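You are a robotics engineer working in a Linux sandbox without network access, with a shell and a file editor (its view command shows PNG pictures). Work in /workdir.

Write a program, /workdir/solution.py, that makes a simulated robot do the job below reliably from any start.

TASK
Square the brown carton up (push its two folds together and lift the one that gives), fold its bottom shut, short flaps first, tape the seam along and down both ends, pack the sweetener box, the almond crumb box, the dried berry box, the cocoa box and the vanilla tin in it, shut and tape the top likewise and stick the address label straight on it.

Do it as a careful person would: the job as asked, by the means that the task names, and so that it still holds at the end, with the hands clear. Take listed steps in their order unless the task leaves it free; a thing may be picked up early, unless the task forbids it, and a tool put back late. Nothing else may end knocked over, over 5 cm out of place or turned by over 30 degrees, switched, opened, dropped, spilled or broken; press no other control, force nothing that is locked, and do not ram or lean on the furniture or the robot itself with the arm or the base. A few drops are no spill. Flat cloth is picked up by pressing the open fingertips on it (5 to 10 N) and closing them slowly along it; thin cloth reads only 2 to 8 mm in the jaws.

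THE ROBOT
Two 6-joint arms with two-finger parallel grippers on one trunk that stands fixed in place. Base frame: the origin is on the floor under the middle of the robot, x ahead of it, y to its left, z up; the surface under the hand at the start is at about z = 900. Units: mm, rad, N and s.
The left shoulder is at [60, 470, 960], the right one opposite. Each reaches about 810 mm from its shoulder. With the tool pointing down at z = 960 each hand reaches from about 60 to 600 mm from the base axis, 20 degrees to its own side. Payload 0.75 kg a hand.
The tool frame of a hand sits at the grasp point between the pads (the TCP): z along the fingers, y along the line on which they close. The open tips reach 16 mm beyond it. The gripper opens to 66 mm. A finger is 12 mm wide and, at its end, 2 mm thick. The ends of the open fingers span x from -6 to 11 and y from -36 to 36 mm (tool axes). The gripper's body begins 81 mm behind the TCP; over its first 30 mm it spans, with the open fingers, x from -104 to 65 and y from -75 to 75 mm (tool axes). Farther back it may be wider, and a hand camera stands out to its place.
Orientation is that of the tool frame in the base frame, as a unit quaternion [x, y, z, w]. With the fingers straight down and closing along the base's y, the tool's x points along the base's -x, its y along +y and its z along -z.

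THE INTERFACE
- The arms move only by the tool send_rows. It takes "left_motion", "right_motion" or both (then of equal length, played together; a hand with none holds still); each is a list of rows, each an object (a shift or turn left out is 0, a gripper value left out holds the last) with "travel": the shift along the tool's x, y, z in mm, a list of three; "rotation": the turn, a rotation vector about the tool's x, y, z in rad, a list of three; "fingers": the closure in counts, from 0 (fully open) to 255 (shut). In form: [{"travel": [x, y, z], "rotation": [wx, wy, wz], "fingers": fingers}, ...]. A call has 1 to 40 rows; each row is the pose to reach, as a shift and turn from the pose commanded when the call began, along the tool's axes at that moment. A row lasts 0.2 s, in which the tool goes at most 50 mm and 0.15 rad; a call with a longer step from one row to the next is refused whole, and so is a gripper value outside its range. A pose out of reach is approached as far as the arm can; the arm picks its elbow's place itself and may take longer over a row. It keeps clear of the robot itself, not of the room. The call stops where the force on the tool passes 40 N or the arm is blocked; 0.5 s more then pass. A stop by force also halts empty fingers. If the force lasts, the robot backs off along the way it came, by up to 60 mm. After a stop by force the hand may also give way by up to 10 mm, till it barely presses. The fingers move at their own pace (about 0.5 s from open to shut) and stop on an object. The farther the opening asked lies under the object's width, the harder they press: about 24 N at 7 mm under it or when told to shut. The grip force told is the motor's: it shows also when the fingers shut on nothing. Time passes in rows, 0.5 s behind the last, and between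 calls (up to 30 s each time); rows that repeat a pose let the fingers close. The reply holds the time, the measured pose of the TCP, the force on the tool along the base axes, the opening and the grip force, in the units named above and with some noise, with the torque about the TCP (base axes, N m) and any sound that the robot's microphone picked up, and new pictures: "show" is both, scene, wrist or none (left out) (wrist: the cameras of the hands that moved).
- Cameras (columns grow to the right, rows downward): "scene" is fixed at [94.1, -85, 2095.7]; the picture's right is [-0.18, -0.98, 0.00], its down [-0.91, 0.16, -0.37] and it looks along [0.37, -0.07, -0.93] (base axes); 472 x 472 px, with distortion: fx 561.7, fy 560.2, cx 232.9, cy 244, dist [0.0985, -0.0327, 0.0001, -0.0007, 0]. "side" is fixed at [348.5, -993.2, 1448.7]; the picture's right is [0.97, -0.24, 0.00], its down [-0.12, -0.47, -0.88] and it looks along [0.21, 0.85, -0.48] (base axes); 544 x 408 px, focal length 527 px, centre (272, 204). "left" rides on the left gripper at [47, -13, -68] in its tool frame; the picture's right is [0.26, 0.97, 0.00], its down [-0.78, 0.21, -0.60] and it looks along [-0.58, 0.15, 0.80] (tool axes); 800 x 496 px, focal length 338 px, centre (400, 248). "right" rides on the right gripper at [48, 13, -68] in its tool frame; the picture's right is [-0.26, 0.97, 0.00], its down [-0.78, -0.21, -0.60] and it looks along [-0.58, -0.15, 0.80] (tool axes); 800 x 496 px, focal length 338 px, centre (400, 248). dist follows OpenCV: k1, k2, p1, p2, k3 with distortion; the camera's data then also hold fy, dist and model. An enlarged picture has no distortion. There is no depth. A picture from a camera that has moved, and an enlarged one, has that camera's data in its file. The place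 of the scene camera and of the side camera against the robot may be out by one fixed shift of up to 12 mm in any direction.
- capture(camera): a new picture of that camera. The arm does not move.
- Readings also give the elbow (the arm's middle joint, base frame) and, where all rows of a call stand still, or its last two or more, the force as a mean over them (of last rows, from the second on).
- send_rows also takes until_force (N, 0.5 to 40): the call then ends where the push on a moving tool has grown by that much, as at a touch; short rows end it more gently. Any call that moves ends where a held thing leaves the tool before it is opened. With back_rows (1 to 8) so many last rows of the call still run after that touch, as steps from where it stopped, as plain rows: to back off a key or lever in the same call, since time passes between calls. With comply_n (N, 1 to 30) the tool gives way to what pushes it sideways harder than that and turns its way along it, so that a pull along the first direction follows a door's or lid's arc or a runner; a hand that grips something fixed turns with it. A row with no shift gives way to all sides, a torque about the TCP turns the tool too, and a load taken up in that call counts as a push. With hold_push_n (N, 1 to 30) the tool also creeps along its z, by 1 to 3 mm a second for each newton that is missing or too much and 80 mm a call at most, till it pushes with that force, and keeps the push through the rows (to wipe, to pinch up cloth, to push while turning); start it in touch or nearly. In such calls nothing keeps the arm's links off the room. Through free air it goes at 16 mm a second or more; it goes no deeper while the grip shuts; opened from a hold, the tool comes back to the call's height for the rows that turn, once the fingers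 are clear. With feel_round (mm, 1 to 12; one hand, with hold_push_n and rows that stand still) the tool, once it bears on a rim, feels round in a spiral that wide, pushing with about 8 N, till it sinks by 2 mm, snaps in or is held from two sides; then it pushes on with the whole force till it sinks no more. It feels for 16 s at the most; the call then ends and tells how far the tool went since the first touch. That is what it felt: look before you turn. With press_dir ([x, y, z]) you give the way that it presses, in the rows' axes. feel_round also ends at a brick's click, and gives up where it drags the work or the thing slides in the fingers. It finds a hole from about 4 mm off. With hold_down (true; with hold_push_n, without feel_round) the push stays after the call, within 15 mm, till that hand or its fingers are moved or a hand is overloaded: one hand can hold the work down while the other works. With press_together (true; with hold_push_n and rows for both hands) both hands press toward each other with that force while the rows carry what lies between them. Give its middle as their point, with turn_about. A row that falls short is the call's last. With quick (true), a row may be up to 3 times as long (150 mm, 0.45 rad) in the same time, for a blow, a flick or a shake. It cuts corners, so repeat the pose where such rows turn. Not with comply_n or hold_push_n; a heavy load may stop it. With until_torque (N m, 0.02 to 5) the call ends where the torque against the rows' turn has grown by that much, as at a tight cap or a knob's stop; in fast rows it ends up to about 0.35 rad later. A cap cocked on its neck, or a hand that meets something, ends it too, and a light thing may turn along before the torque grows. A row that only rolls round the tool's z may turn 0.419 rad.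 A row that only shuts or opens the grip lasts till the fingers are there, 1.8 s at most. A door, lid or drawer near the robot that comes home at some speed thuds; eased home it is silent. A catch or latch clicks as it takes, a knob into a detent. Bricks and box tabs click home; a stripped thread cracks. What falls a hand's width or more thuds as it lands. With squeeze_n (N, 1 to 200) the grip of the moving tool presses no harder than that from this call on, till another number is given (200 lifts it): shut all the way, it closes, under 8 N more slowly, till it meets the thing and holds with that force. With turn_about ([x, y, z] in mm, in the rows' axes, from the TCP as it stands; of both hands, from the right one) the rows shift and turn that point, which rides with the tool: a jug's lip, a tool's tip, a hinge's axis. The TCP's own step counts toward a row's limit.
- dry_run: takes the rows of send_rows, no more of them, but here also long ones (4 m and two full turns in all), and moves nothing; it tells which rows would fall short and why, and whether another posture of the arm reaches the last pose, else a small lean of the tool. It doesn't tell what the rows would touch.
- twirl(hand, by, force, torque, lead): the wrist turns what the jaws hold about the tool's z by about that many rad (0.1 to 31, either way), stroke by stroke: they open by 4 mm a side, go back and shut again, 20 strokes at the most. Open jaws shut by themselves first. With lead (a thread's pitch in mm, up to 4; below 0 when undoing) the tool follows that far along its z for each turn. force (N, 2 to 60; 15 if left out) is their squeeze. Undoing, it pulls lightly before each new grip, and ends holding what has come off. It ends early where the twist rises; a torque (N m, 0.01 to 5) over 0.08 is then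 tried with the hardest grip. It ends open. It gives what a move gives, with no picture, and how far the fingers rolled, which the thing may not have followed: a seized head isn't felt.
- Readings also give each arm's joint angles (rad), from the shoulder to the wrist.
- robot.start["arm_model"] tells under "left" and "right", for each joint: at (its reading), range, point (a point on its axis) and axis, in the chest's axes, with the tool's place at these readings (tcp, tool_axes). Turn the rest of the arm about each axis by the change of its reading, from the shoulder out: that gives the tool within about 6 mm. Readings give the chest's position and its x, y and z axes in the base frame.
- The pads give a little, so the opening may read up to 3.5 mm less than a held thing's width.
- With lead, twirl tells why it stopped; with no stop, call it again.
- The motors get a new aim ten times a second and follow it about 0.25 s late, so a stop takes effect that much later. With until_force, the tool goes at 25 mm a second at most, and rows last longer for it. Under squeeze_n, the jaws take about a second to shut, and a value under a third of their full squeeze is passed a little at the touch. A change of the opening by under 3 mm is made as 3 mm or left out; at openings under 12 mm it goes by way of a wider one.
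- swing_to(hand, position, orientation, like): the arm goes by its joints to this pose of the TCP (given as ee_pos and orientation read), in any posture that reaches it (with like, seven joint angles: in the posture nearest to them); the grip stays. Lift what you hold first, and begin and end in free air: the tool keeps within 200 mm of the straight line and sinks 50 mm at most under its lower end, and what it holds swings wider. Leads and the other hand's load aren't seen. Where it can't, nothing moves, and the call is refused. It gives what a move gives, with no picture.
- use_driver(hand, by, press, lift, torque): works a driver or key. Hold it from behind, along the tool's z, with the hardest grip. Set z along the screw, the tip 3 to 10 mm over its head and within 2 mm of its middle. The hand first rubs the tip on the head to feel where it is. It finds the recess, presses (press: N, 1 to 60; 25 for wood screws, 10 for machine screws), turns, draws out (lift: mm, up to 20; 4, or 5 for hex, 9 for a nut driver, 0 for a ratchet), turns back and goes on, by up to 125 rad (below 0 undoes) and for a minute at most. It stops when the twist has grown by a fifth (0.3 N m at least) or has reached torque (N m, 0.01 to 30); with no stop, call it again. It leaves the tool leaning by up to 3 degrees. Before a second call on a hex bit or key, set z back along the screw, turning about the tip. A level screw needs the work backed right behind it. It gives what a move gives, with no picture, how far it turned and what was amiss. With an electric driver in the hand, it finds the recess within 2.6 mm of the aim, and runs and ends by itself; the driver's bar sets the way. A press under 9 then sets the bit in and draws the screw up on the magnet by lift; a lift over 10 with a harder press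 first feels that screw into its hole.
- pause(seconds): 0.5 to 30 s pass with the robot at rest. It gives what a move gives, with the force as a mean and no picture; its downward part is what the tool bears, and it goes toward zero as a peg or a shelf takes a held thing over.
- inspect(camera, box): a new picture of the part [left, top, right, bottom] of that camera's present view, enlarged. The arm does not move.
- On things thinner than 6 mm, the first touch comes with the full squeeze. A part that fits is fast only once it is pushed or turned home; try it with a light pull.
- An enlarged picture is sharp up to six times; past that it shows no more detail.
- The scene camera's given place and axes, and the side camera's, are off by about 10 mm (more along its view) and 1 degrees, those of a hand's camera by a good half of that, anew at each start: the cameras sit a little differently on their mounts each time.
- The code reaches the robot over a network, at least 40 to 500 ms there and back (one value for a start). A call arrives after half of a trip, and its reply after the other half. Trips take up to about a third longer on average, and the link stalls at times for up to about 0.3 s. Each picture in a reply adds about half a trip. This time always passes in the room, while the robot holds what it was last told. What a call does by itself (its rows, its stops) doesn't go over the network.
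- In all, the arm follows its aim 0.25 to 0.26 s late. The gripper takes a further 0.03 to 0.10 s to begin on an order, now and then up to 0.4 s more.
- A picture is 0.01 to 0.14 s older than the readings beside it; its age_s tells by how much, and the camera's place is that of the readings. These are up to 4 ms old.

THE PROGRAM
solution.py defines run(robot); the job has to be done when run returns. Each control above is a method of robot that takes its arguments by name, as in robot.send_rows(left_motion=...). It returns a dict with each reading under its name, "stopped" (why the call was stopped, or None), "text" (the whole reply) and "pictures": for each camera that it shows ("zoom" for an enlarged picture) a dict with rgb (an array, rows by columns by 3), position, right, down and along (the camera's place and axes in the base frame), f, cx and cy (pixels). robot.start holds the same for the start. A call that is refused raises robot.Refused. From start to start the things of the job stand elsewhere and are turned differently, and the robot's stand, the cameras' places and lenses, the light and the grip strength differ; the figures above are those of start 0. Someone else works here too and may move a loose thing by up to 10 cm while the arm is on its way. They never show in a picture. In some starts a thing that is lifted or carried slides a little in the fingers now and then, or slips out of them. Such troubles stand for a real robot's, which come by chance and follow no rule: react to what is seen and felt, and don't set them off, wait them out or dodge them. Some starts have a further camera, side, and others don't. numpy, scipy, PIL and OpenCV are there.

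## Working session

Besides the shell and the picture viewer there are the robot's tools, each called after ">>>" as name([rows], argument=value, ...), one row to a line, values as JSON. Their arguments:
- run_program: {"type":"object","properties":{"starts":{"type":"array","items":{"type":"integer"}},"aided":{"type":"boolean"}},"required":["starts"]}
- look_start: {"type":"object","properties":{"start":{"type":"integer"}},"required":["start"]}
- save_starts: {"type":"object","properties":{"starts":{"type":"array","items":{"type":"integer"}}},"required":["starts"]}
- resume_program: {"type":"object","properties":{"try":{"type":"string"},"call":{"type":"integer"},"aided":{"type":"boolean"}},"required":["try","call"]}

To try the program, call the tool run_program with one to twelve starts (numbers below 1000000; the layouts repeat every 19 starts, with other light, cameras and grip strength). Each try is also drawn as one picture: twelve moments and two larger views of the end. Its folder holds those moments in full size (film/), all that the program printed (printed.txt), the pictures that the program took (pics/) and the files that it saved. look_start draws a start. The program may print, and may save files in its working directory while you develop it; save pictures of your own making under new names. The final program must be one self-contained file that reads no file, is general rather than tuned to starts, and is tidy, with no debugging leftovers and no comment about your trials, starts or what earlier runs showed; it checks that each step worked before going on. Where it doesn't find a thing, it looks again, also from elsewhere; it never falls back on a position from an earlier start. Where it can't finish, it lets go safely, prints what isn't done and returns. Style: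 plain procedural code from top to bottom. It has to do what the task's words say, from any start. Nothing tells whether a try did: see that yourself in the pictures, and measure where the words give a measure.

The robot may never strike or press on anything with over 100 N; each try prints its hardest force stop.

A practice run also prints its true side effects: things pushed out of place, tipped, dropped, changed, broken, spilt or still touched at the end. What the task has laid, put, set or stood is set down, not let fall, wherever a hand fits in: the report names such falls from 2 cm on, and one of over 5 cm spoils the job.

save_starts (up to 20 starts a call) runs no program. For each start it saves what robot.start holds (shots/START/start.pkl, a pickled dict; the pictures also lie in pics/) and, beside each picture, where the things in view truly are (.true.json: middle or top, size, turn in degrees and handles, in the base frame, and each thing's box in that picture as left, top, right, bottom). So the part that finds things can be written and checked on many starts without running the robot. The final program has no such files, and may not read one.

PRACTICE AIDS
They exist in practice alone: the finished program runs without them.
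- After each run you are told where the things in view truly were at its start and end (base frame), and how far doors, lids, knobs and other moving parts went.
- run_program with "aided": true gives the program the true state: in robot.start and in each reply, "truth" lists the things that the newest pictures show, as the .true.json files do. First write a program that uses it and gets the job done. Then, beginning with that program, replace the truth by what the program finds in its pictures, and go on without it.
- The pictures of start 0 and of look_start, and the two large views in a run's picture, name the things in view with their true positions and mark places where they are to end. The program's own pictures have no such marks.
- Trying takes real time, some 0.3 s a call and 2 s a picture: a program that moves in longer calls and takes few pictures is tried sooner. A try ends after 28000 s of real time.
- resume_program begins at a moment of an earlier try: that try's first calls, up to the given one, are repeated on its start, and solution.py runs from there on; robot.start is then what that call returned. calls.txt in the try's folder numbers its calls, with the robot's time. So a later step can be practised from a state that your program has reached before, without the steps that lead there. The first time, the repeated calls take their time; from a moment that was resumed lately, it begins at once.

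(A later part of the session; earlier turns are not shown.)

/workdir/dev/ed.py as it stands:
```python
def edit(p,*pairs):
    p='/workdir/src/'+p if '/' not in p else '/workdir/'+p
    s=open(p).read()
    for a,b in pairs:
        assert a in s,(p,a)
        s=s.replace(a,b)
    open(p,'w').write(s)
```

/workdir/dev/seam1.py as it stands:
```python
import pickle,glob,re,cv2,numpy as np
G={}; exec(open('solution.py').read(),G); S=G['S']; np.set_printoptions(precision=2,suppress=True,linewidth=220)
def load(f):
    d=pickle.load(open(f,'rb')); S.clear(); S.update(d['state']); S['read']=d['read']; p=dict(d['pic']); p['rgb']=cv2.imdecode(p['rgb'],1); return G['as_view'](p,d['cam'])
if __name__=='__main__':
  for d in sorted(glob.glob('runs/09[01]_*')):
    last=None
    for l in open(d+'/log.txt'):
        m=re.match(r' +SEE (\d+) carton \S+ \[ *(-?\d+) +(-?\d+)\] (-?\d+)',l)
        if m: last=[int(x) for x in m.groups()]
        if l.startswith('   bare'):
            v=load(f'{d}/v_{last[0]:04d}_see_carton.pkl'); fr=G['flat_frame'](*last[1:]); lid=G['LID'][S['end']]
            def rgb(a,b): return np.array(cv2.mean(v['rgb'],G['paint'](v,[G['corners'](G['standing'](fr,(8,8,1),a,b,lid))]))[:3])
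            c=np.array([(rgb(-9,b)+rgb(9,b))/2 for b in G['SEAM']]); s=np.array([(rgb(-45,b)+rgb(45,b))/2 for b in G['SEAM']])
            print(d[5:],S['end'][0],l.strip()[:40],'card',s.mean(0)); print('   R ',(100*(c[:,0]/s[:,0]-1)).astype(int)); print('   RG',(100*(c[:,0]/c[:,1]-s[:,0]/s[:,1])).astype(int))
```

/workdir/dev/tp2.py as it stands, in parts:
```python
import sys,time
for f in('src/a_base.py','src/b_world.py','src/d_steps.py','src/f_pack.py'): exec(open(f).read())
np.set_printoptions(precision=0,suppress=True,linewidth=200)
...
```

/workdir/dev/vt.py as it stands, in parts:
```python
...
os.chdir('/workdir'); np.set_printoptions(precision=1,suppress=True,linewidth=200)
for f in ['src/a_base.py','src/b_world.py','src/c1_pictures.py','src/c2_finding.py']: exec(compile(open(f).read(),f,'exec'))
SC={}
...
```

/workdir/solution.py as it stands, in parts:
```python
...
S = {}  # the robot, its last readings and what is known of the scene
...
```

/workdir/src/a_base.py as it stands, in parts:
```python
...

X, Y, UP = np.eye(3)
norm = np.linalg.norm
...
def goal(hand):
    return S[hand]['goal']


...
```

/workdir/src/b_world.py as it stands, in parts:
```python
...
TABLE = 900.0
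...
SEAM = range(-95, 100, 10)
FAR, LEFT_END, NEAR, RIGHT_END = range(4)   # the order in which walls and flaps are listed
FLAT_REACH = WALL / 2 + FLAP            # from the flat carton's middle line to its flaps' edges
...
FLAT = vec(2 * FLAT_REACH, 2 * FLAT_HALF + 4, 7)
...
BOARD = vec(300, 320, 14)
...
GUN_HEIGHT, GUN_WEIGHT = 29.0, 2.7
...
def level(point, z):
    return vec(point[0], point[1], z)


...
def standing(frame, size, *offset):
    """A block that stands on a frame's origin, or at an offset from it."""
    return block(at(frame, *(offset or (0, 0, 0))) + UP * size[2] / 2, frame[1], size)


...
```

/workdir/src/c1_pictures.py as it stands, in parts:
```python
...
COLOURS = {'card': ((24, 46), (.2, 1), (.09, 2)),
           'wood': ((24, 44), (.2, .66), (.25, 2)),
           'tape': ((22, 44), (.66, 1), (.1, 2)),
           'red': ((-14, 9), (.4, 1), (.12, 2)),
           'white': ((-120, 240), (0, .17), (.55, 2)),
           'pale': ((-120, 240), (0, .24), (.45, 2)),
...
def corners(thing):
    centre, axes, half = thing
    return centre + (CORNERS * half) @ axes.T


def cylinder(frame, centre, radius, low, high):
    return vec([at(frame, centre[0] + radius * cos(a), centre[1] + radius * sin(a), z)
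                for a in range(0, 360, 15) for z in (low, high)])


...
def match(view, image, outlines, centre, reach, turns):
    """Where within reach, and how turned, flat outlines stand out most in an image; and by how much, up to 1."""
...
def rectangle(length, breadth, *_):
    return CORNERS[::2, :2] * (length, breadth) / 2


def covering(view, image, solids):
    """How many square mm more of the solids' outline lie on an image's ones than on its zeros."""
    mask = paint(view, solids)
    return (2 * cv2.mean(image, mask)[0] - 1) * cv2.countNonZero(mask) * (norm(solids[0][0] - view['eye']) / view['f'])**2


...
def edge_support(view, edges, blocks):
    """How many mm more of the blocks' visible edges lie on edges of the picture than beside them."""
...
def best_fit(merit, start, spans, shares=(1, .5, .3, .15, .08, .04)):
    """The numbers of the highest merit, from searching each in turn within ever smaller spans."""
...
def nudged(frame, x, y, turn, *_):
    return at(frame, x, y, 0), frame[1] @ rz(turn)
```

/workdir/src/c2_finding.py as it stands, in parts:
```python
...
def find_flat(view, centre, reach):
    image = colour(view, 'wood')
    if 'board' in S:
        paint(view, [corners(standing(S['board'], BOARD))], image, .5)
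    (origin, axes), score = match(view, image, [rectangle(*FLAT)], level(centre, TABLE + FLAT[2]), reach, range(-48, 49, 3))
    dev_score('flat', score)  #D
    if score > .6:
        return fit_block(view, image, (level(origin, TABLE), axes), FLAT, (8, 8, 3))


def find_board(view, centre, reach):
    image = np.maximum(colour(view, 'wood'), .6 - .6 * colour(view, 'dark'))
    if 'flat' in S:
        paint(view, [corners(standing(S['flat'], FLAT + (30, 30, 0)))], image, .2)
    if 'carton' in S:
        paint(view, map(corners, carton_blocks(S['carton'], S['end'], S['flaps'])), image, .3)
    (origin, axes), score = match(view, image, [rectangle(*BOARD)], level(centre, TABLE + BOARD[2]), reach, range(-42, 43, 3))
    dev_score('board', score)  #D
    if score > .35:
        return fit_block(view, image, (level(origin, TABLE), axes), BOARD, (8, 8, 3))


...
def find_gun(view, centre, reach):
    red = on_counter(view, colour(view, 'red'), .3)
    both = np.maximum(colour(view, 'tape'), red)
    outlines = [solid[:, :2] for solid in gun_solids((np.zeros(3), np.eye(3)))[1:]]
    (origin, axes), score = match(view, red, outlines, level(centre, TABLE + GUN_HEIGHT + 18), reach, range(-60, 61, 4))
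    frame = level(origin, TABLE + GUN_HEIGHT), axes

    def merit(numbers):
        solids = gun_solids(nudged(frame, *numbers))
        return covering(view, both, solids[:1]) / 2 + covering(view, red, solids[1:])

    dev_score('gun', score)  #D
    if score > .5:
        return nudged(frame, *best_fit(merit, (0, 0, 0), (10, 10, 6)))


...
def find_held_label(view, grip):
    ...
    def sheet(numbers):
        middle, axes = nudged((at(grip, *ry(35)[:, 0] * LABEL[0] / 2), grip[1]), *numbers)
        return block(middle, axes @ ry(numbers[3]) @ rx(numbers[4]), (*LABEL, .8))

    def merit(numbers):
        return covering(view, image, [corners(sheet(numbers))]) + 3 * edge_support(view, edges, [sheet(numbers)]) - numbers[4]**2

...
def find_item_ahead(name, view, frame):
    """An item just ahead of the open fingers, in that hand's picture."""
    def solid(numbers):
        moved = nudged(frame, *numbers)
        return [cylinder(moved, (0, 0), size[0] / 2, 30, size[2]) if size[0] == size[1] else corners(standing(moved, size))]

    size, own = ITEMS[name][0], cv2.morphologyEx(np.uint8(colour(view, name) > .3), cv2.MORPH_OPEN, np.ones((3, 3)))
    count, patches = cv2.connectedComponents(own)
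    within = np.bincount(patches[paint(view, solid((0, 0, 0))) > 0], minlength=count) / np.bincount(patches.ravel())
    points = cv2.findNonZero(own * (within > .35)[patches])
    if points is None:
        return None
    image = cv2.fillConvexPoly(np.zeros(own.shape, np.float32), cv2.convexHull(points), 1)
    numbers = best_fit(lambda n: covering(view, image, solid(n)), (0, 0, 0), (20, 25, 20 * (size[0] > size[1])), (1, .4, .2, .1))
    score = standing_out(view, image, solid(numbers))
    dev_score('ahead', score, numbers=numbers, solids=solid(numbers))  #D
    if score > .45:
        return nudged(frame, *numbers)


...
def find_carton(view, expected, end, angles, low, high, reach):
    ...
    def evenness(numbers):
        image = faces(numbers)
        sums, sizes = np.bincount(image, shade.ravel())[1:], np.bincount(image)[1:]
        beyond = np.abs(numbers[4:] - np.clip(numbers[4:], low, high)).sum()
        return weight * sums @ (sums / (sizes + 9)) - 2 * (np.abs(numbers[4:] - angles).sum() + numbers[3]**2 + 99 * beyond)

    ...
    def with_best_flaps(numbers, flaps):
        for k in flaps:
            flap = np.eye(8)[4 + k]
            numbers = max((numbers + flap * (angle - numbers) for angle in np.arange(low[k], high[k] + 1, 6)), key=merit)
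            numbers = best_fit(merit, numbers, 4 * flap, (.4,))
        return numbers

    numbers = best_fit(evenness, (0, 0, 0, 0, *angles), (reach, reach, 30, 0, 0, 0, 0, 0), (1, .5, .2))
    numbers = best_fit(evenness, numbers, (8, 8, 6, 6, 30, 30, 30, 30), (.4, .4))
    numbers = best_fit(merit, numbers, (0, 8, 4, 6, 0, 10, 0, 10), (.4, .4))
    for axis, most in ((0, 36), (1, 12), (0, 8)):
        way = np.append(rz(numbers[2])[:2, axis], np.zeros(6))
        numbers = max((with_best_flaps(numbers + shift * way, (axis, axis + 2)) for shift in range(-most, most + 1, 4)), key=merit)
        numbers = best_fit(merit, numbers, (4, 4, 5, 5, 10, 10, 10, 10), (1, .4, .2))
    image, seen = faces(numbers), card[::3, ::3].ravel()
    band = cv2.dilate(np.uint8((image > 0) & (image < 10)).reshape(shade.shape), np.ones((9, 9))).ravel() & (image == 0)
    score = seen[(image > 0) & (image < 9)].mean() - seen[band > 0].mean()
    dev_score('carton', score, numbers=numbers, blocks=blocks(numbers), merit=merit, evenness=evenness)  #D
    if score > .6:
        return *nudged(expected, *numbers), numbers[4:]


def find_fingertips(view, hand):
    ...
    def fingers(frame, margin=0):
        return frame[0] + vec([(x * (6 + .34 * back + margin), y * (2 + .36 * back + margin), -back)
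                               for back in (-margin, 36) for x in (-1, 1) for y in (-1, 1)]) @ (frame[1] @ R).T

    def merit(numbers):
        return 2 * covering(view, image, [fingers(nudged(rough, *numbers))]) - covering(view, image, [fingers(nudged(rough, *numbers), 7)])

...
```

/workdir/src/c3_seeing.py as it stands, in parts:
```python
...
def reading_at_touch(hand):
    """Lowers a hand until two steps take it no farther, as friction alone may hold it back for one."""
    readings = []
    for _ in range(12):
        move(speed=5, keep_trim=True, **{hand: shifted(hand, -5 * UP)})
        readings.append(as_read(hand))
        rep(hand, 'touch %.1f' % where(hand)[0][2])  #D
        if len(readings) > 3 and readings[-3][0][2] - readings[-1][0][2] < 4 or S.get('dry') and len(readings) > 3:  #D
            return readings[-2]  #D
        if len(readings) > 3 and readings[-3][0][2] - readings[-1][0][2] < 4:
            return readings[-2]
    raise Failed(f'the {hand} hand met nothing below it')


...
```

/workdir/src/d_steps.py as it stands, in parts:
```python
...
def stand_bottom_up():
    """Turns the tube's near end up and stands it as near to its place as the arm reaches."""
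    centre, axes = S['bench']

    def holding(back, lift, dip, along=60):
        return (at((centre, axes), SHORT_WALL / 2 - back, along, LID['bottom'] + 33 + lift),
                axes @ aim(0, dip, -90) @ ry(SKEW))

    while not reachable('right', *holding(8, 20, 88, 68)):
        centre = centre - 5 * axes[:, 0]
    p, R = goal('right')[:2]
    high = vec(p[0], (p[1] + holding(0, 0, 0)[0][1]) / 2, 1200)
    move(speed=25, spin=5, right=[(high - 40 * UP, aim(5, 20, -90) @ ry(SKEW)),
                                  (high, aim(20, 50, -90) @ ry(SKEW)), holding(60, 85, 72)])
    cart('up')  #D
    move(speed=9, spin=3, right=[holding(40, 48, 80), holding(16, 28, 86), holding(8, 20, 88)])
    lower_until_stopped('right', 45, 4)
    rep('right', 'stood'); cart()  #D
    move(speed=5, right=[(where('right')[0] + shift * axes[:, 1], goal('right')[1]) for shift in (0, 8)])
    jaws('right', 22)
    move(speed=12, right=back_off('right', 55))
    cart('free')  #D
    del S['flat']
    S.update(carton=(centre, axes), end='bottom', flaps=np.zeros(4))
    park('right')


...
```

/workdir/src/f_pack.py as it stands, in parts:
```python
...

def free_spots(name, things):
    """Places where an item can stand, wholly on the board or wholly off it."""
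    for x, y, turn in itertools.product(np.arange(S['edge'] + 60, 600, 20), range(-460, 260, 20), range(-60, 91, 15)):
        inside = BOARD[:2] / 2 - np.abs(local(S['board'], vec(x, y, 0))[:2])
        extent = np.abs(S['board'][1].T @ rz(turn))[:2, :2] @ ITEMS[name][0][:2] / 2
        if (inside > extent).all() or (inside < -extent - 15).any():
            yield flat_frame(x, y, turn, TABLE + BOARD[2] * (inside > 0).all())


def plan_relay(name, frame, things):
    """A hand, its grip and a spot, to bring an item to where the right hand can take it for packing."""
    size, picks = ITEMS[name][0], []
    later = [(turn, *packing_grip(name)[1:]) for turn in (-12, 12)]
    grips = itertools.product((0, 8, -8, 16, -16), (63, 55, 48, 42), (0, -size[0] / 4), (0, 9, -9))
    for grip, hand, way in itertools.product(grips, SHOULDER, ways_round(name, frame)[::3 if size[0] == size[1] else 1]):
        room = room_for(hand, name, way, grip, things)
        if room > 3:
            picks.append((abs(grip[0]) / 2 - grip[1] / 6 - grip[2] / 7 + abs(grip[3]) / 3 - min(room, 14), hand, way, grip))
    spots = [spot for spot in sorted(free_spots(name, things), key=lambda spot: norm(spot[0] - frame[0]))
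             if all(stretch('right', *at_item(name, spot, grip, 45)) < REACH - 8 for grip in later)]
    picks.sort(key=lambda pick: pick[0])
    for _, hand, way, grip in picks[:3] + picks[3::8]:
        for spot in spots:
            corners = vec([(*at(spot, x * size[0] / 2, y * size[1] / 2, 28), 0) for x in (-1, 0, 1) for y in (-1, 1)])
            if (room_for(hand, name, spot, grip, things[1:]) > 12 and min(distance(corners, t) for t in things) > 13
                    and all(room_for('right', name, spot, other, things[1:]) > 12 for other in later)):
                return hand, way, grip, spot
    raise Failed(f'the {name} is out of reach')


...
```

```bash
cd /workdir; for s in 52 53 54 55 56 47; do echo "== $s"; grep -h "touch\|STOP\|FAILED" runs/093_start$s/log.txt | awk '{printf "%s %s lag %s F %s | ", $4,$3,gensub(/.*lag \[([^]]*)\].*/,"\\1",1),gensub(/.*F \[([^]]*)\].*/,"\\1",1)} END{print ""}' 2>/dev/null || grep -h "touch" runs/093_start$s/log.txt; grep calibration runs/093_start$s/log.txt | sed 's/.*\] \[\(.*\)\] \[\(.*\)\] \[\(.*\)\]/\1|\2|\3/'; done
```

```text
== 52
l 929.7 lag -2.8 -2.   4.7 F  0 -1  3 | l 924.2 lag -2.2 -2.4  4.2 F  1 -1  3 | l 919.8 lag -1.2 -2.8  4.8 F  0 -1  3 | l 914.8 lag -1.5 -2.7  4.8 F 0 0 5 | l 914.6 lag -0.7 -3.2  9.6 F -1  0  9 | l 914.6 lag -0.2 -3.4 14.6 F  2 -2 14 | r 920.2 lag 0.8 0.6 2.2 F 0 0 2 | r 914.7 lag 0.5 0.6 1.7 F 1 1 2 | r 911.9 lag 0.3 0.4 3.9 F 3 2 9 | r 911.8 lag 0.4 0.6 8.8 F  1  2 13 | 
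 2.  -4.3  1.   0.6 -0.4  0.4|-1.  -0.   0.   3.   0.8  2.1  4.2 -0.1|-0.3 -0.2  0.3 -0.6  0.5  0.4  0.8  0. 
 2.5 -3.  -0.6  0.5 -0.4  0.4|-1.  -0.1 -0.   3.   0.7  1.7  4.3 -0.2|-0.4 -0.   0.3 -0.6  0.6  0.5  0.7 -1.7
== 53
l 925.4 lag -1.8 -0.2  0.4 F  4 -5  3 | l 922.9 lag -1.4 -0.9  2.9 F  0 -1  3 | l 918.0 lag -1.1 -1.4  3.  F  2 -2  3 | l 914.8 lag -0.8 -1.7  4.8 F  6 -9  9 | l 915.1 lag -0.4 -3.  10.1 F  4 -8 12 | r 917.0 lag  1.2  1.2 -1.  F 2 1 2 | r 914.0 lag 1.3 1.2 1.  F 1 0 7 | r 913.7 lag 1.7 1.3 5.7 F  1  0 13 | r 913.5 lag  2.4  1.8 10.5 F  0  0 17 | 
  6.4   8.1 -13.1   0.3  -0.2  -0.2|-0.4 -0.1  0.1  0.2  0.7  0.4  0.5  0.3| 0.7  0.1 -0.3 -3.2 -0.4 -3.3 -1.  -0.4
  7.    9.  -16.8   0.3  -0.2  -0.2|-0.3 -0.1  0.1  0.2  0.7  0.2  0.2  0.6| 0.7  0.2 -0.3 -3.2 -0.3 -3.  -0.4 -3.9
== 54
l 929.8 lag  2.  -1.1  4.8 F 1 0 3 | l 924.6 lag  2.2 -1.2  4.6 F  1 -1  2 | l 919.1 lag  2.  -1.1  4.1 F 1 0 2 | l 915.9 lag  1.8 -0.7  5.9 F  4 -2  8 | l 915.9 lag  2.3 -1.2 10.9 F  2 -1 10 | r 919.3 lag 0.5 2.2 1.3 F 2 0 3 | r 914.1 lag -0.6  1.4  1.1 F 1 0 3 | r 912.1 lag -0.4  2.   4.1 F 0 0 8 | r 912.2 lag 0.7 2.9 9.2 F  0  0 14 | 
-0.8  5.8 -5.6  1.2 -0.3  0. | 0.6 -0.2  0.1 -1.2 -0.9 -2.3  2.4 -1. |-0.5 -0.2  0.1  1.1  0.5  2.  -2.3 -0.3
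-0.3  6.  -8.4  1.2 -0.3  0. | 0.6 -0.2  0.1 -1.2 -0.9 -2.4  2.5 -1.3|-0.5 -0.1  0.1  1.1  0.6  2.2 -2.2 -2.2
== 55
l 927.3 lag -0.5 -1.4  2.3 F  2 -5  3 | l 922.8 lag -0.8 -1.4  2.8 F  3 -5  4 | l 918.3 lag -0.5 -1.3  3.3 F  2 -4  2 | l 913.7 lag -0.5 -1.3  3.7 F  2 -3  2 | l 911.8 lag -0.1 -2.1  6.8 F  1 -2  6 | l 911.8 lag  0.1 -2.2 11.8 F  4 -7 11 | r 918.2 lag -0.8 -0.3  0.2 F 1 0 3 | r 913.8 lag -0.5 -0.3  0.8 F 1 0 3 | r 911.2 lag 0.1 0.2 3.2 F  1  0 10 | r 911.1 lag 1.1 0.9 8.1 F  0  0 15 | 
-0.4 -5.5 17.9 -1.   1.1 -0. |-1.5 -0.1  0.1  3.8 -1.  -1.7  5.  -0.5|-0.6  0.1 -0.1  0.   0.1 -0.5  0.4 -1.1
-0.1 -4.1 16.3 -1.   1.  -0.1|-1.4 -0.3  0.1  3.8 -1.  -1.9  4.5  1.2|-0.6  0.1 -0.1  0.   0.1 -0.2  1.1 -2.8
== 56
l 929.2 lag -0.3 -0.6  4.2 F  2 -1  4 | l 924.8 lag  0.1 -1.3  4.8 F  1 -1  2 | l 918.7 lag  0.2 -1.1  3.7 F  2 -2  3 | l 916.0 lag -0.  -2.5  6.  F  0 -1  6 | l 916.0 lag  0.5 -2.9 11.  F  3 -4 12 | r 918.5 lag  0.1 -1.9  0.5 F 1 1 4 | r 913.7 lag  0.9 -1.2  0.7 F 1 0 3 | r 910.1 lag  0.8 -1.1  2.1 F 2 0 5 | r 909.8 lag 2.1 0.1 6.8 F  3  0 12 | 
 9.5 -4.  -5.5 -0.7 -0.5  0.4|-1.6 -0.1 -0.1  4.4 -0.   0.5  3.7 -0.5|-1.2  0.  -0.1  2.3 -0.6 -2.7 -1.2 -0.6
10.1 -3.6 -6.5 -0.7 -0.5  0.4|-1.6 -0.1 -0.1  4.4 -0.1  0.4  3.7 -0.8|-1.2  0.1 -0.1  2.3 -0.6 -2.7 -1.2 -1.6
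== 47
l 925.7 lag -0.4 -0.3  0.7 F  2 -5  3 | l 922.4 lag -0.4 -1.1  2.4 F  2 -3  3 | l 916.9 lag -0.6 -0.3  1.9 F   6 -11   8 | l 917.1 lag -0.3 -0.8  7.1 F  4 -7 11 | l 917.3 lag  0.3 -1.9 12.3 F  3 -6 12 | r 918.3 lag 0.  0.9 0.3 F 1 1 3 | r 912.9 lag -0.8  0.8 -0.1 F 0 0 2 | r 910.8 lag -0.1  1.   2.8 F 0 0 9 | r 910.7 lag 0.2 1.  7.7 F  0 -1 16 | 
 -1.9 -12.4   2.1   0.4   0.4  -0.5|-0.1 -0.1  0.1  0.3 -1.1 -2.4  2.8 -0.1| 0.3  0.5 -0.4 -0.6 -0.6 -1.3 -0.9  0.9
 -1.6 -12.6   0.3   0.4   0.4  -0.5|-0.1 -0.   0.   0.3 -1.1 -2.4  3.  -0.8| 0.3  0.6 -0.4 -0.6 -0.6 -1.3 -0.9 -0.8
```

```bash
cd /workdir && python3 - <<'EOF'
exec(open('dev/ed.py').read())
edit('c3_seeing.py',("""        if len(readings) > 3 and readings[-3][0][2] - readings[-1][0][2] < 4 or S.get('dry') and len(readings) > 3:  #D
            return readings[-2]  #D
""","""        if S.get('dry') and len(readings) > 3: return readings[-2]  #D
"""))
EOF
python3 dev/build.py final && python3 - <<'EOF'
import ast,re,builtins
src=open('/workdir/solution.py').read(); t=ast.parse(src)
print(len(src.split('\n')),'lines; long:',[(i+1,len(l)) for i,l in enumerate(src.split('\n')) if len(l)>125])
defs={n.name for n in t.body if isinstance(n,(ast.FunctionDef,ast.ClassDef))}|{x.id for n in t.body if isinstance(n,ast.Assign) for tg in n.targets for x in ast.walk(tg) if isinstance(x,ast.Name)}
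used={x.id for x in ast.walk(t) if isinstance(x,ast.Name) and isinstance(x.ctx,ast.Load)}
print('unused',defs-used)
allstore={x.id for x in ast.walk(t) if isinstance(x,ast.Name) and isinstance(x.ctx,ast.Store)}|{a.arg for a in ast.walk(t) if isinstance(a,ast.arg)}|{n.name for n in ast.walk(t) if isinstance(n,(ast.FunctionDef,ast.ClassDef,ast.ExceptHandler))}|{(a.asname or a.name) for n in ast.walk(t) if isinstance(n,(ast.Import,ast.ImportFrom)) for a in n.names}
print('undefined',used-allstore-set(dir(builtins)))
for f in ast.walk(t):
    if isinstance(f,ast.FunctionDef):
        st={x.id for x in ast.walk(f) if isinstance(x,ast.Name) and isinstance(x.ctx,ast.Store)}|{a.arg for a in f.args.args}; ld={x.id for x in ast.walk(f) if isinstance(x,ast.Name) and isinstance(x.ctx,ast.Load)}
        if st-ld-{'_'}: print(f.name,'unused local',st-ld-{'_'})
print(sorted(set(re.findall(r"S\[(['\"][^\]]*?['\"])\]",src)))); print([l.strip() for l in src.split('\n') if 'print(' in l or 'dev' in l or 'truth' in l or 'open(' in l])
EOF
cat src/c1_pictures.py; cat dev/build.py
```

```text
2424 lines; long: [(764, 126), (918, 129), (940, 129), (1009, 131), (1029, 139), (1117, 129)]
unused {'run', 'LEFT_END', 'X', 'RIGHT_END'}
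undefined set()
stand_bottom_up unused local {'R'}
free_spots unused local {'things'}
['"gun\'s place"', "'bench'", "'board'", "'carton view'", "'carton'", "'cast'", "'creasing'", "'doubted'", "'edge'", "'end'", "'error'", "'felt'", "'fixed'", "'flaps'", "'flat'", "'free'", "'gun'", "'heard'", "'held'", "'label'", "'left undone'", "'packing'", "'prying'", "'read'", "'right'", "'robot'", "'roller'", "'squaring'", "'turning'"]
["print('Taping was broken off:', trouble)", "print(f'Stopped: {trouble}.')", "print('Not done: ' + ', '.join(S['left undone']) if S['left undone'] else 'The carton is packed, taped and labelled.')", "print(f'The {hand} hand stays where it is: {trouble}.')"]
# ---------------------------------------------------------------- pictures

# Ranges of hue (degrees), saturation and brightness.
COLOURS = {'card': ((24, 46), (.2, 1), (.09, 2)),
           'wood': ((24, 44), (.2, .66), (.25, 2)),
           'tape': ((22, 44), (.66, 1), (.1, 2)),
           'red': ((-14, 9), (.4, 1), (.12, 2)),
           'white': ((-120, 240), (0, .17), (.55, 2)),
           'pale': ((-120, 240), (0, .24), (.45, 2)),
           'dark': ((-120, 240), (0, .3), (0, .4)),
           'sweetener box': ((155, 192), (.25, 1), (.2, 2)),
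           'almond crumb box': ((39.5, 58), (.5, 1), (.35, 2)),
           'dried berry box': ((-28, 2), (.25, 1), (.3, 2)),
           'cocoa box': ((2, 25), (.25, 1), (.12, .62)),
           'vanilla tin': ((-120, 240), (0, .2), (.5, 2)),
           'tumbled tin': ((-120, 240), (0, .3), (.3, 2))}
CORNERS = vec(list(itertools.product((-1, 1), repeat=3)))
EDGES = vec([np.roll((t, a, b), k) for k in range(3) for a in (-1, 1) for b in (-1, 1)
             for t in np.linspace(-.88, .88, 8)])
EDGE_AXES = np.repeat(np.eye(3), 32, 0)


def note_cameras(pictures):
    """Keeps each camera's colour cast, and what the fixed cameras take in."""
    S.update(cast={}, fixed={}, error={name: np.zeros(9 if name in SHOULDER else 6) for name in (*SHOULDER, *pictures)})
    for camera, picture in pictures.items():
        rgb = cv2.blur(picture['rgb'], (3, 3)).reshape(-1, 3).astype(float)
        grey = rgb[(rgb.min(1) > .75 * rgb.max(1)) & (rgb.max(1) < 250)].sum(0) + 1
        S['cast'][camera] = grey / grey.mean()
        if camera not in SHOULDER:
            S['fixed'][camera] = {**pinhole(picture), 'size': picture['rgb'].shape[1::-1]}


def pinhole(picture):
    return {'eye': vec(picture['position']), 'axes': vec(picture['right'], picture['down'], picture['along']).T,
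            'f': picture['f'], 'centre': vec(picture['cx'], picture['cy'])}


def corrected(view, error):
    return {**view, 'eye': view['eye'] + error[:3], 'axes': rot(np.radians(error[3:])) @ view['axes']}


def as_view(picture, camera):
    """A picture with its colour cast taken out, and with the camera's place as well as it is known."""
    rgb = cv2.GaussianBlur(np.float32(picture['rgb'] / 255 / S['cast'][camera]), (0, 0), 0.8)
    hue, saturation, brightness = cv2.split(cv2.cvtColor(rgb, cv2.COLOR_RGB2HSV))
    view = {**pinhole(picture), 'rgb': rgb, 'hsv': ((hue + 120) % 360 - 120, saturation, brightness)}
    if camera in SHOULDER:
        (read_p, read_R, _), (p, R) = as_read(camera), where(camera)
        return {**view, 'eye': p + R @ read_R.T @ (view['eye'] - read_p), 'axes': R @ read_R.T @ view['axes']}
    return corrected(view, S['error'][camera])


def pixels(view, points):
    d = (points - view['eye']) @ view['axes']
    return d[..., :2] / np.maximum(d[..., 2:], 5) * view['f'] + view['centre']


def well_inside(view, point):
    """Whether a small thing at a point shows whole in a picture."""
    half = vec(view['rgb'].shape[1::-1]) / 2
    return (np.abs(pixels(view, point) - half) < half - 65 * view['f'] / norm(point - view['eye'])).all()


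def look(centre=None, radius=0, camera='scene'):
    """A fixed camera's enlarged picture of the place round a point, or of all that it takes in."""
    view = corrected(S['fixed'][camera], S['error'][camera])
    box = vec(0, 0, *view['size'])
    if centre is not None:
        half = min(radius * view['f'] / norm(centre - view['eye']), *box[2:] / 2)
        middle = np.clip(pixels(view, centre), half, box[2:] - half)
        box = np.concatenate([middle - half, middle + half])
    reply = note(S['robot'].inspect(camera=camera, box=[int(b) for b in box]))
    dev_save(reply['pictures']['zoom'], camera)  #D
    return as_view(reply['pictures']['zoom'], camera)


def look_by_hand(hand):
    picture = note(S['robot'].capture(camera=hand))['pictures'][hand]
    dev_save(picture, hand)  #D
    return as_view(picture, hand)


def colour(view, name):
    """How much each pixel is of that colour, from 0 to 1."""
    share = 1
    for image, (low, high), soft, limits in zip(view['hsv'], COLOURS[name], (4, .07, .06), ((-120, 240), (0, 1), (0, 2))):
        inside = np.minimum(image - low + 99 * (low == limits[0]), high - image + 99 * (high == limits[1]))
        share = np.minimum(share, np.clip(inside / soft + .5, 0, 1))
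    return np.float32(share)


def corners(thing):
    centre, axes, half = thing
    return centre + (CORNERS * half) @ axes.T


def cylinder(frame, centre, radius, low, high):
    return vec([at(frame, centre[0] + radius * cos(a), centre[1] + radius * sin(a), z)
                for a in range(0, 360, 15) for z in (low, high)])


def paint(view, solids, image=None, value=1):
    """Draws the outlines of convex solids, each given by its corners, filled."""
    image = np.zeros(view['rgb'].shape[:2], np.uint8) if image is None else image
    for points in solids:
        if ((points - view['eye']) @ view['axes'][:, 2]).mean() > 20:
            cv2.fillConvexPoly(image, cv2.convexHull(np.int32(pixels(view, points) * 16)), value, shift=4)
    return image


def mean_over(view, image, thing):
    return vec(cv2.mean(image, paint(view, [corners(thing)])))


def from_above(view, image, centre, reach, step):
    """An image as it shows on the level plane round a point: rows go with y, columns with x."""
    offsets = np.arange(-reach, reach + step / 2, step)
    grid = np.dstack([*np.meshgrid(offsets, offsets), np.zeros((len(offsets),) * 2)]) + centre
    return cv2.remap(image, np.float32(pixels(view, grid)), None, cv2.INTER_LINEAR, borderValue=.4), grid


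def match(view, image, outlines, centre, reach, turns):
    """Where within reach, and how turned, flat outlines stand out most in an image; and by how much, up to 1."""
    size = max(np.abs(outline).max() for outline in outlines)
    step = max(size / 45, (reach + size) / 200)
    band, half = int(size / 5 / step) + 2, int(1.7 * size / step) + 3
    plane, grid = from_above(view, image, centre, reach + half * step, step)
    found = []
    for turn in turns:
        inside = np.zeros((2 * half + 1,) * 2, np.uint8)
        for outline in outlines:
            points = (outline @ rz(turn)[:2, :2].T / step + half) * 16
            cv2.fillConvexPoly(inside, cv2.convexHull(np.int32(points)), 1, shift=4)
        round_it = cv2.dilate(inside, cv2.getStructuringElement(cv2.MORPH_ELLIPSE, (2 * band + 1,) * 2)) - inside
        score = cv2.matchTemplate(plane, np.float32(inside / inside.sum() - round_it / round_it.sum()), cv2.TM_CCORR)
        _, best, _, (column, line) = cv2.minMaxLoc(score)
        found.append((best, (grid[line + half, column + half], rz(turn))))
    return max(found, key=lambda f: f[0])[::-1]


def rectangle(length, breadth, *_):
    return CORNERS[::2, :2] * (length, breadth) / 2


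def covering(view, image, solids):
    """How many square mm more of the solids' outline lie on an image's ones than on its zeros."""
    mask = paint(view, solids)
    return (2 * cv2.mean(image, mask)[0] - 1) * cv2.countNonZero(mask) * (norm(solids[0][0] - view['eye']) / view['f'])**2


def standing_out(view, image, solids):
    """By how much an image is higher within the solids' outline than round it."""
    mask = paint(view, solids)
    band = cv2.dilate(mask, np.ones((21, 21))) - cv2.dilate(mask, np.ones((5, 5)))
    return cv2.mean(image, mask)[0] - cv2.mean(image, band)[0]


def edge_map(view, faint=.012):
    """How plain an edge each pixel lies on, as a tensor that gives this for every direction."""
    du, dv = (cv2.Sobel(view['rgb'], cv2.CV_32F, *order) / 8 for order in ((1, 0), (0, 1)))
    tensor = cv2.GaussianBlur(np.dstack([(a * b).mean(2) for a, b in ((du, du), (du, dv), (dv, dv))]), (0, 0), .8)
    return cv2.GaussianBlur(tensor / (tensor[..., :1] + tensor[..., 2:] + faint**2), (0, 0), 1.3)


def edge_support(view, edges, blocks):
    """How many mm more of the blocks' visible edges lie on edges of the picture than beside them."""
    centres, axes, halves = (vec([b[k] for b in blocks]) for k in range(3))
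    points = (centres[:, None] + (EDGES * halves[:, None]) @ axes.transpose(0, 2, 1)).reshape(-1, 3)
    runs = ((EDGE_AXES * halves[:, None]) @ axes.transpose(0, 2, 1)).reshape(-1, 3)
    lengths = norm(runs, axis=1) / 4
    points, runs, lengths = points[lengths > 1], runs[lengths > 1], lengths[lengths > 1]
    start, ray = (points - centres[:, None]) @ axes, (view['eye'] - points) @ axes + 1e-9
    middle, spread = -start / ray, (halves[:, None] - .3) / np.abs(ray)
    hidden = (np.maximum((middle - spread).max(2), 0) < (middle + spread).min(2)).any(0)
    uv = pixels(view, points[~hidden])
    du, dv = (pixels(view, (points + runs / 50)[~hidden]) - uv).T + 1e-9
    uu, cross, vv = cv2.remap(edges, np.float32(uv[None]), None, cv2.INTER_LINEAR)[0].T
    across = (uu * dv**2 - 2 * cross * du * dv + vv * du**2) / (du**2 + dv**2)
    return (across - .3 * (uu + vv - across) - .25) @ lengths[~hidden]


def best_fit(merit, start, spans, shares=(1, .5, .3, .15, .08, .04)):
    """The numbers of the highest merit, from searching each in turn within ever smaller spans."""
    best = vec(start)
    top = merit(best)
    for share, k in itertools.product(shares, np.flatnonzero(spans)):
        steps = np.linspace(-1, 1, 16 if share > .4 else 6)
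        for trial in best + np.outer(steps * share * spans[k], np.eye(len(best))[k]):
            value = merit(trial)
            if value > top:
                best, top = trial, value
    return best


def nudged(frame, x, y, turn, *_):
    return at(frame, x, y, 0), frame[1] @ rz(turn)

#!/usr/bin/env python3
"build.py final | dev [UNTIL [extra.py ...]] -> solution.py"
import sys,glob,re
s='\n\n\n'.join(open(f).read().strip() for f in sorted(glob.glob('/workdir/src/*.py')))+'\n'
if sys.argv[1]=='final':
    s=''.join(l for l in s.splitlines(True) if not l.rstrip().endswith('#D')); out=sys.argv[2] if len(sys.argv)>2 else 'solution.py'
else:
    s+=open('/workdir/dev/devlib2.py').read()+'\nUNTIL=%s\n'%(sys.argv[2] if len(sys.argv)>2 else None)+''.join(open('/workdir/dev/'+f).read() for f in sys.argv[3:]); out='solution.py'
open('/workdir/'+out,'w').write(s)
```

```bash
cd /workdir && cat > /tmp/e6.py <<'EOF'
exec(open('dev/ed.py').read())
edit('a_base.py',("X, Y, UP = np.eye(3)","Y, UP = np.eye(3)[1:]"))
edit('b_world.py',("FAR, LEFT_END, NEAR, RIGHT_END = range(4)   # the order in which walls and flaps are listed","FAR, NEAR = 0, 2                        # walls and flaps are listed far, left, near, right"))
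edit('d_steps.py',("""    p, R = goal('right')[:2]
    high =""","""    p = goal('right')[0]
    high ="""))
edit('f_pack.py',("def free_spots(name, things):","def free_spots(name):"),("free_spots(name, things), key","free_spots(name), key"))
edit('c1_pictures.py',
("""    for image, (low, high), soft, limits in zip(view['hsv'], COLOURS[name], (4, .07, .06), ((-120, 240), (0, 1), (0, 2))):""",
 """    scales = (-120, 240), (0, 1), (0, 2)
    for image, (low, high), soft, limits in zip(view['hsv'], COLOURS[name], (4, .07, .06), scales):"""),
("""    return (2 * cv2.mean(image, mask)[0] - 1) * cv2.countNonZero(mask) * (norm(solids[0][0] - view['eye']) / view['f'])**2""",
 """    pixel = norm(solids[0][0] - view['eye']) / view['f']
    return (2 * cv2.mean(image, mask)[0] - 1) * cv2.countNonZero(mask) * pixel**2"""))
edit('c2_finding.py',
("""    (origin, axes), score = match(view, image, [rectangle(*FLAT)], level(centre, TABLE + FLAT[2]), reach, range(-48, 49, 3))""",
 """    top = level(centre, TABLE + FLAT[2])
    (origin, axes), score = match(view, image, [rectangle(*FLAT)], top, reach, range(-48, 49, 3))"""),
("""    (origin, axes), score = match(view, image, [rectangle(*BOARD)], level(centre, TABLE + BOARD[2]), reach, range(-42, 43, 3))""",
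 """    top = level(centre, TABLE + BOARD[2])
    (origin, axes), score = match(view, image, [rectangle(*BOARD)], top, reach, range(-42, 43, 3))"""),
("""    (origin, axes), score = match(view, red, outlines, level(centre, TABLE + GUN_HEIGHT + 18), reach, range(-60, 61, 4))""",
 """    top = level(centre, TABLE + GUN_HEIGHT + 18)
    (origin, axes), score = match(view, red, outlines, top, reach, range(-60, 61, 4))"""),
("""        return covering(view, image, [corners(sheet(numbers))]) + 3 * edge_support(view, edges, [sheet(numbers)]) - numbers[4]**2""",
 """        thing = sheet(numbers)
        return covering(view, image, [corners(thing)]) + 3 * edge_support(view, edges, [thing]) - numbers[4]**2"""),
("""        return [cylinder(moved, (0, 0), size[0] / 2, 30, size[2]) if size[0] == size[1] else corners(standing(moved, size))]""",
 """        if size[0] == size[1]:
            return [cylinder(moved, (0, 0), size[0] / 2, 30, size[2])]
        return [corners(standing(moved, size))]"""),
("""    numbers = best_fit(lambda n: covering(view, image, solid(n)), (0, 0, 0), (20, 25, 20 * (size[0] > size[1])), (1, .4, .2, .1))""",
 """    spans = 20, 25, 20 * (size[0] > size[1])
    numbers = best_fit(lambda n: covering(view, image, solid(n)), (0, 0, 0), spans, (1, .4, .2, .1))"""),
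("""        return weight * sums @ (sums / (sizes + 9)) - 2 * (np.abs(numbers[4:] - angles).sum() + numbers[3]**2 + 99 * beyond)""",
 """        unlikely = np.abs(numbers[4:] - angles).sum() + numbers[3]**2 + 99 * beyond
        return weight * sums @ (sums / (sizes + 9)) - 2 * unlikely"""),
("""        numbers = max((with_best_flaps(numbers + shift * way, (axis, axis + 2)) for shift in range(-most, most + 1, 4)), key=merit)
        numbers = best_fit(merit, numbers, (4,""",
 """        trials = [with_best_flaps(numbers + shift * way, (axis, axis + 2)) for shift in range(-most, most + 1, 4)]
        numbers = best_fit(merit, max(trials, key=merit), (4,"""),
("""        return 2 * covering(view, image, [fingers(nudged(rough, *numbers))]) - covering(view, image, [fingers(nudged(rough, *numbers), 7)])""",
 """        frame = nudged(rough, *numbers)
        return 2 * covering(view, image, [fingers(frame)]) - covering(view, image, [fingers(frame, 7)])"""))
EOF
python3 /tmp/e6.py; python3 dev/build.py dev; cat > /tmp/t2.py <<'EOF'
import sys; sys.path.insert(0,'dev')
from seam1 import *
g=G; d='runs/092_start58/'; ls=lambda w: sorted(glob.glob(d+'v_*'+w+'.pkl'))
v=load(ls('survey')[-2]); print(g['find_flat'](v,S['flat'][0],100)[0], g['find_board'](v,S['board'][0],100)[0])
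v=load(ls('see_gun')[0]); print(g['find_gun'](v,S['gun'][0],100)[0])
v=load(ls('sight_fingertips')[0]); print(g['find_fingertips'](v,'left'),g['where']('left')[0])
v=load(ls('see_carton')[-1]); print(g['find_carton'](v,S['carton'],'top',np.full(4,90.),np.full(4,90.),np.full(4,90.),60)[::2])
v=load(ls('fetch_label')[0]); c=S['carton']; end=g['where']('left')[0]+15*c[1][:,1],c[1]@g['rz'](-90); g['find_held_label'](v,end); print(g['SC']['held label'],g['SC']['numbers'])
for f,n in ((ls('pick')[0],'sweetener box'),(ls('pick')[-1],'vanilla tin')):
    v=load(f); print(g['find_item_ahead'](n,v,S[n])[0],S[n][0])
EOF
python3 /tmp/t2.py & SEED=3 python3 dev/dry.py 4 | tail -2 | cut -c1-200; wait; python3 dev/build.py final; awk 'length>122{print FILENAME": "FNR": "length}' solution.py; python3 -c "import ast;ast.parse(open('solution.py').read())"; rm -f final_check.py; cp solution.py dev/final_v1.py; rm -rf src_bak_0415; cp -r src src_bak_0415
```

```text
[ 442.68 -315.66  900.  ] [471.62  62.89 900.  ]
[ 465.87 -630.45  929.  ]
[ 485.44  -25.75 1229.83] [ 487.41   -8.24 1229.83]
(array([ 401.82, -244.31,  900.  ]), array([90., 90., 90., 90.]))
0.85 [10.   -4.57 -2.19 32.5  -5.78]
[593.01  24.23 914.  ] [561.43  19.11 914.  ]
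[394.34 -23.59 914.  ] [401.01 -21.42 914.  ]
4 [(16, 2)] 544 calls 1778s ok reading_at_tou/lboard=-5 lift_off/lboard=-1 reading_at_tou/rtable=2 crease_short_f/rlean=8 hold_far_flap/llean=8 roll/Gleft40=16 roll/Gleft60=9 roll/Gleft80=10 roll/Glef
solution.py: 1128: 129
solution.py: 2219: 124
```

```bash
cd /workdir && python3 dev/build.py final /tmp/chk.py && cmp /tmp/chk.py solution.py && wc -l solution.py && python3 -c "import ast;ast.parse(open('solution.py').read())"
```

```text
Traceback (most recent call last):
  File "/workdir/dev/build.py", line 9, in <module>
    open('/workdir/'+out,'w').write(s)
    ~~~~^^^^^^^^^^^^^^^^^^^^^
FileNotFoundError: [Errno 2] No such file or directory: '/workdir//tmp/chk.py'
```

```bash
cd /workdir && python3 dev/build.py final dev/chk.py && cmp dev/chk.py solution.py && wc -l solution.py && python3 -c "import ast;ast.parse(open('solution.py').read())"
```

```text
2434 solution.py
```

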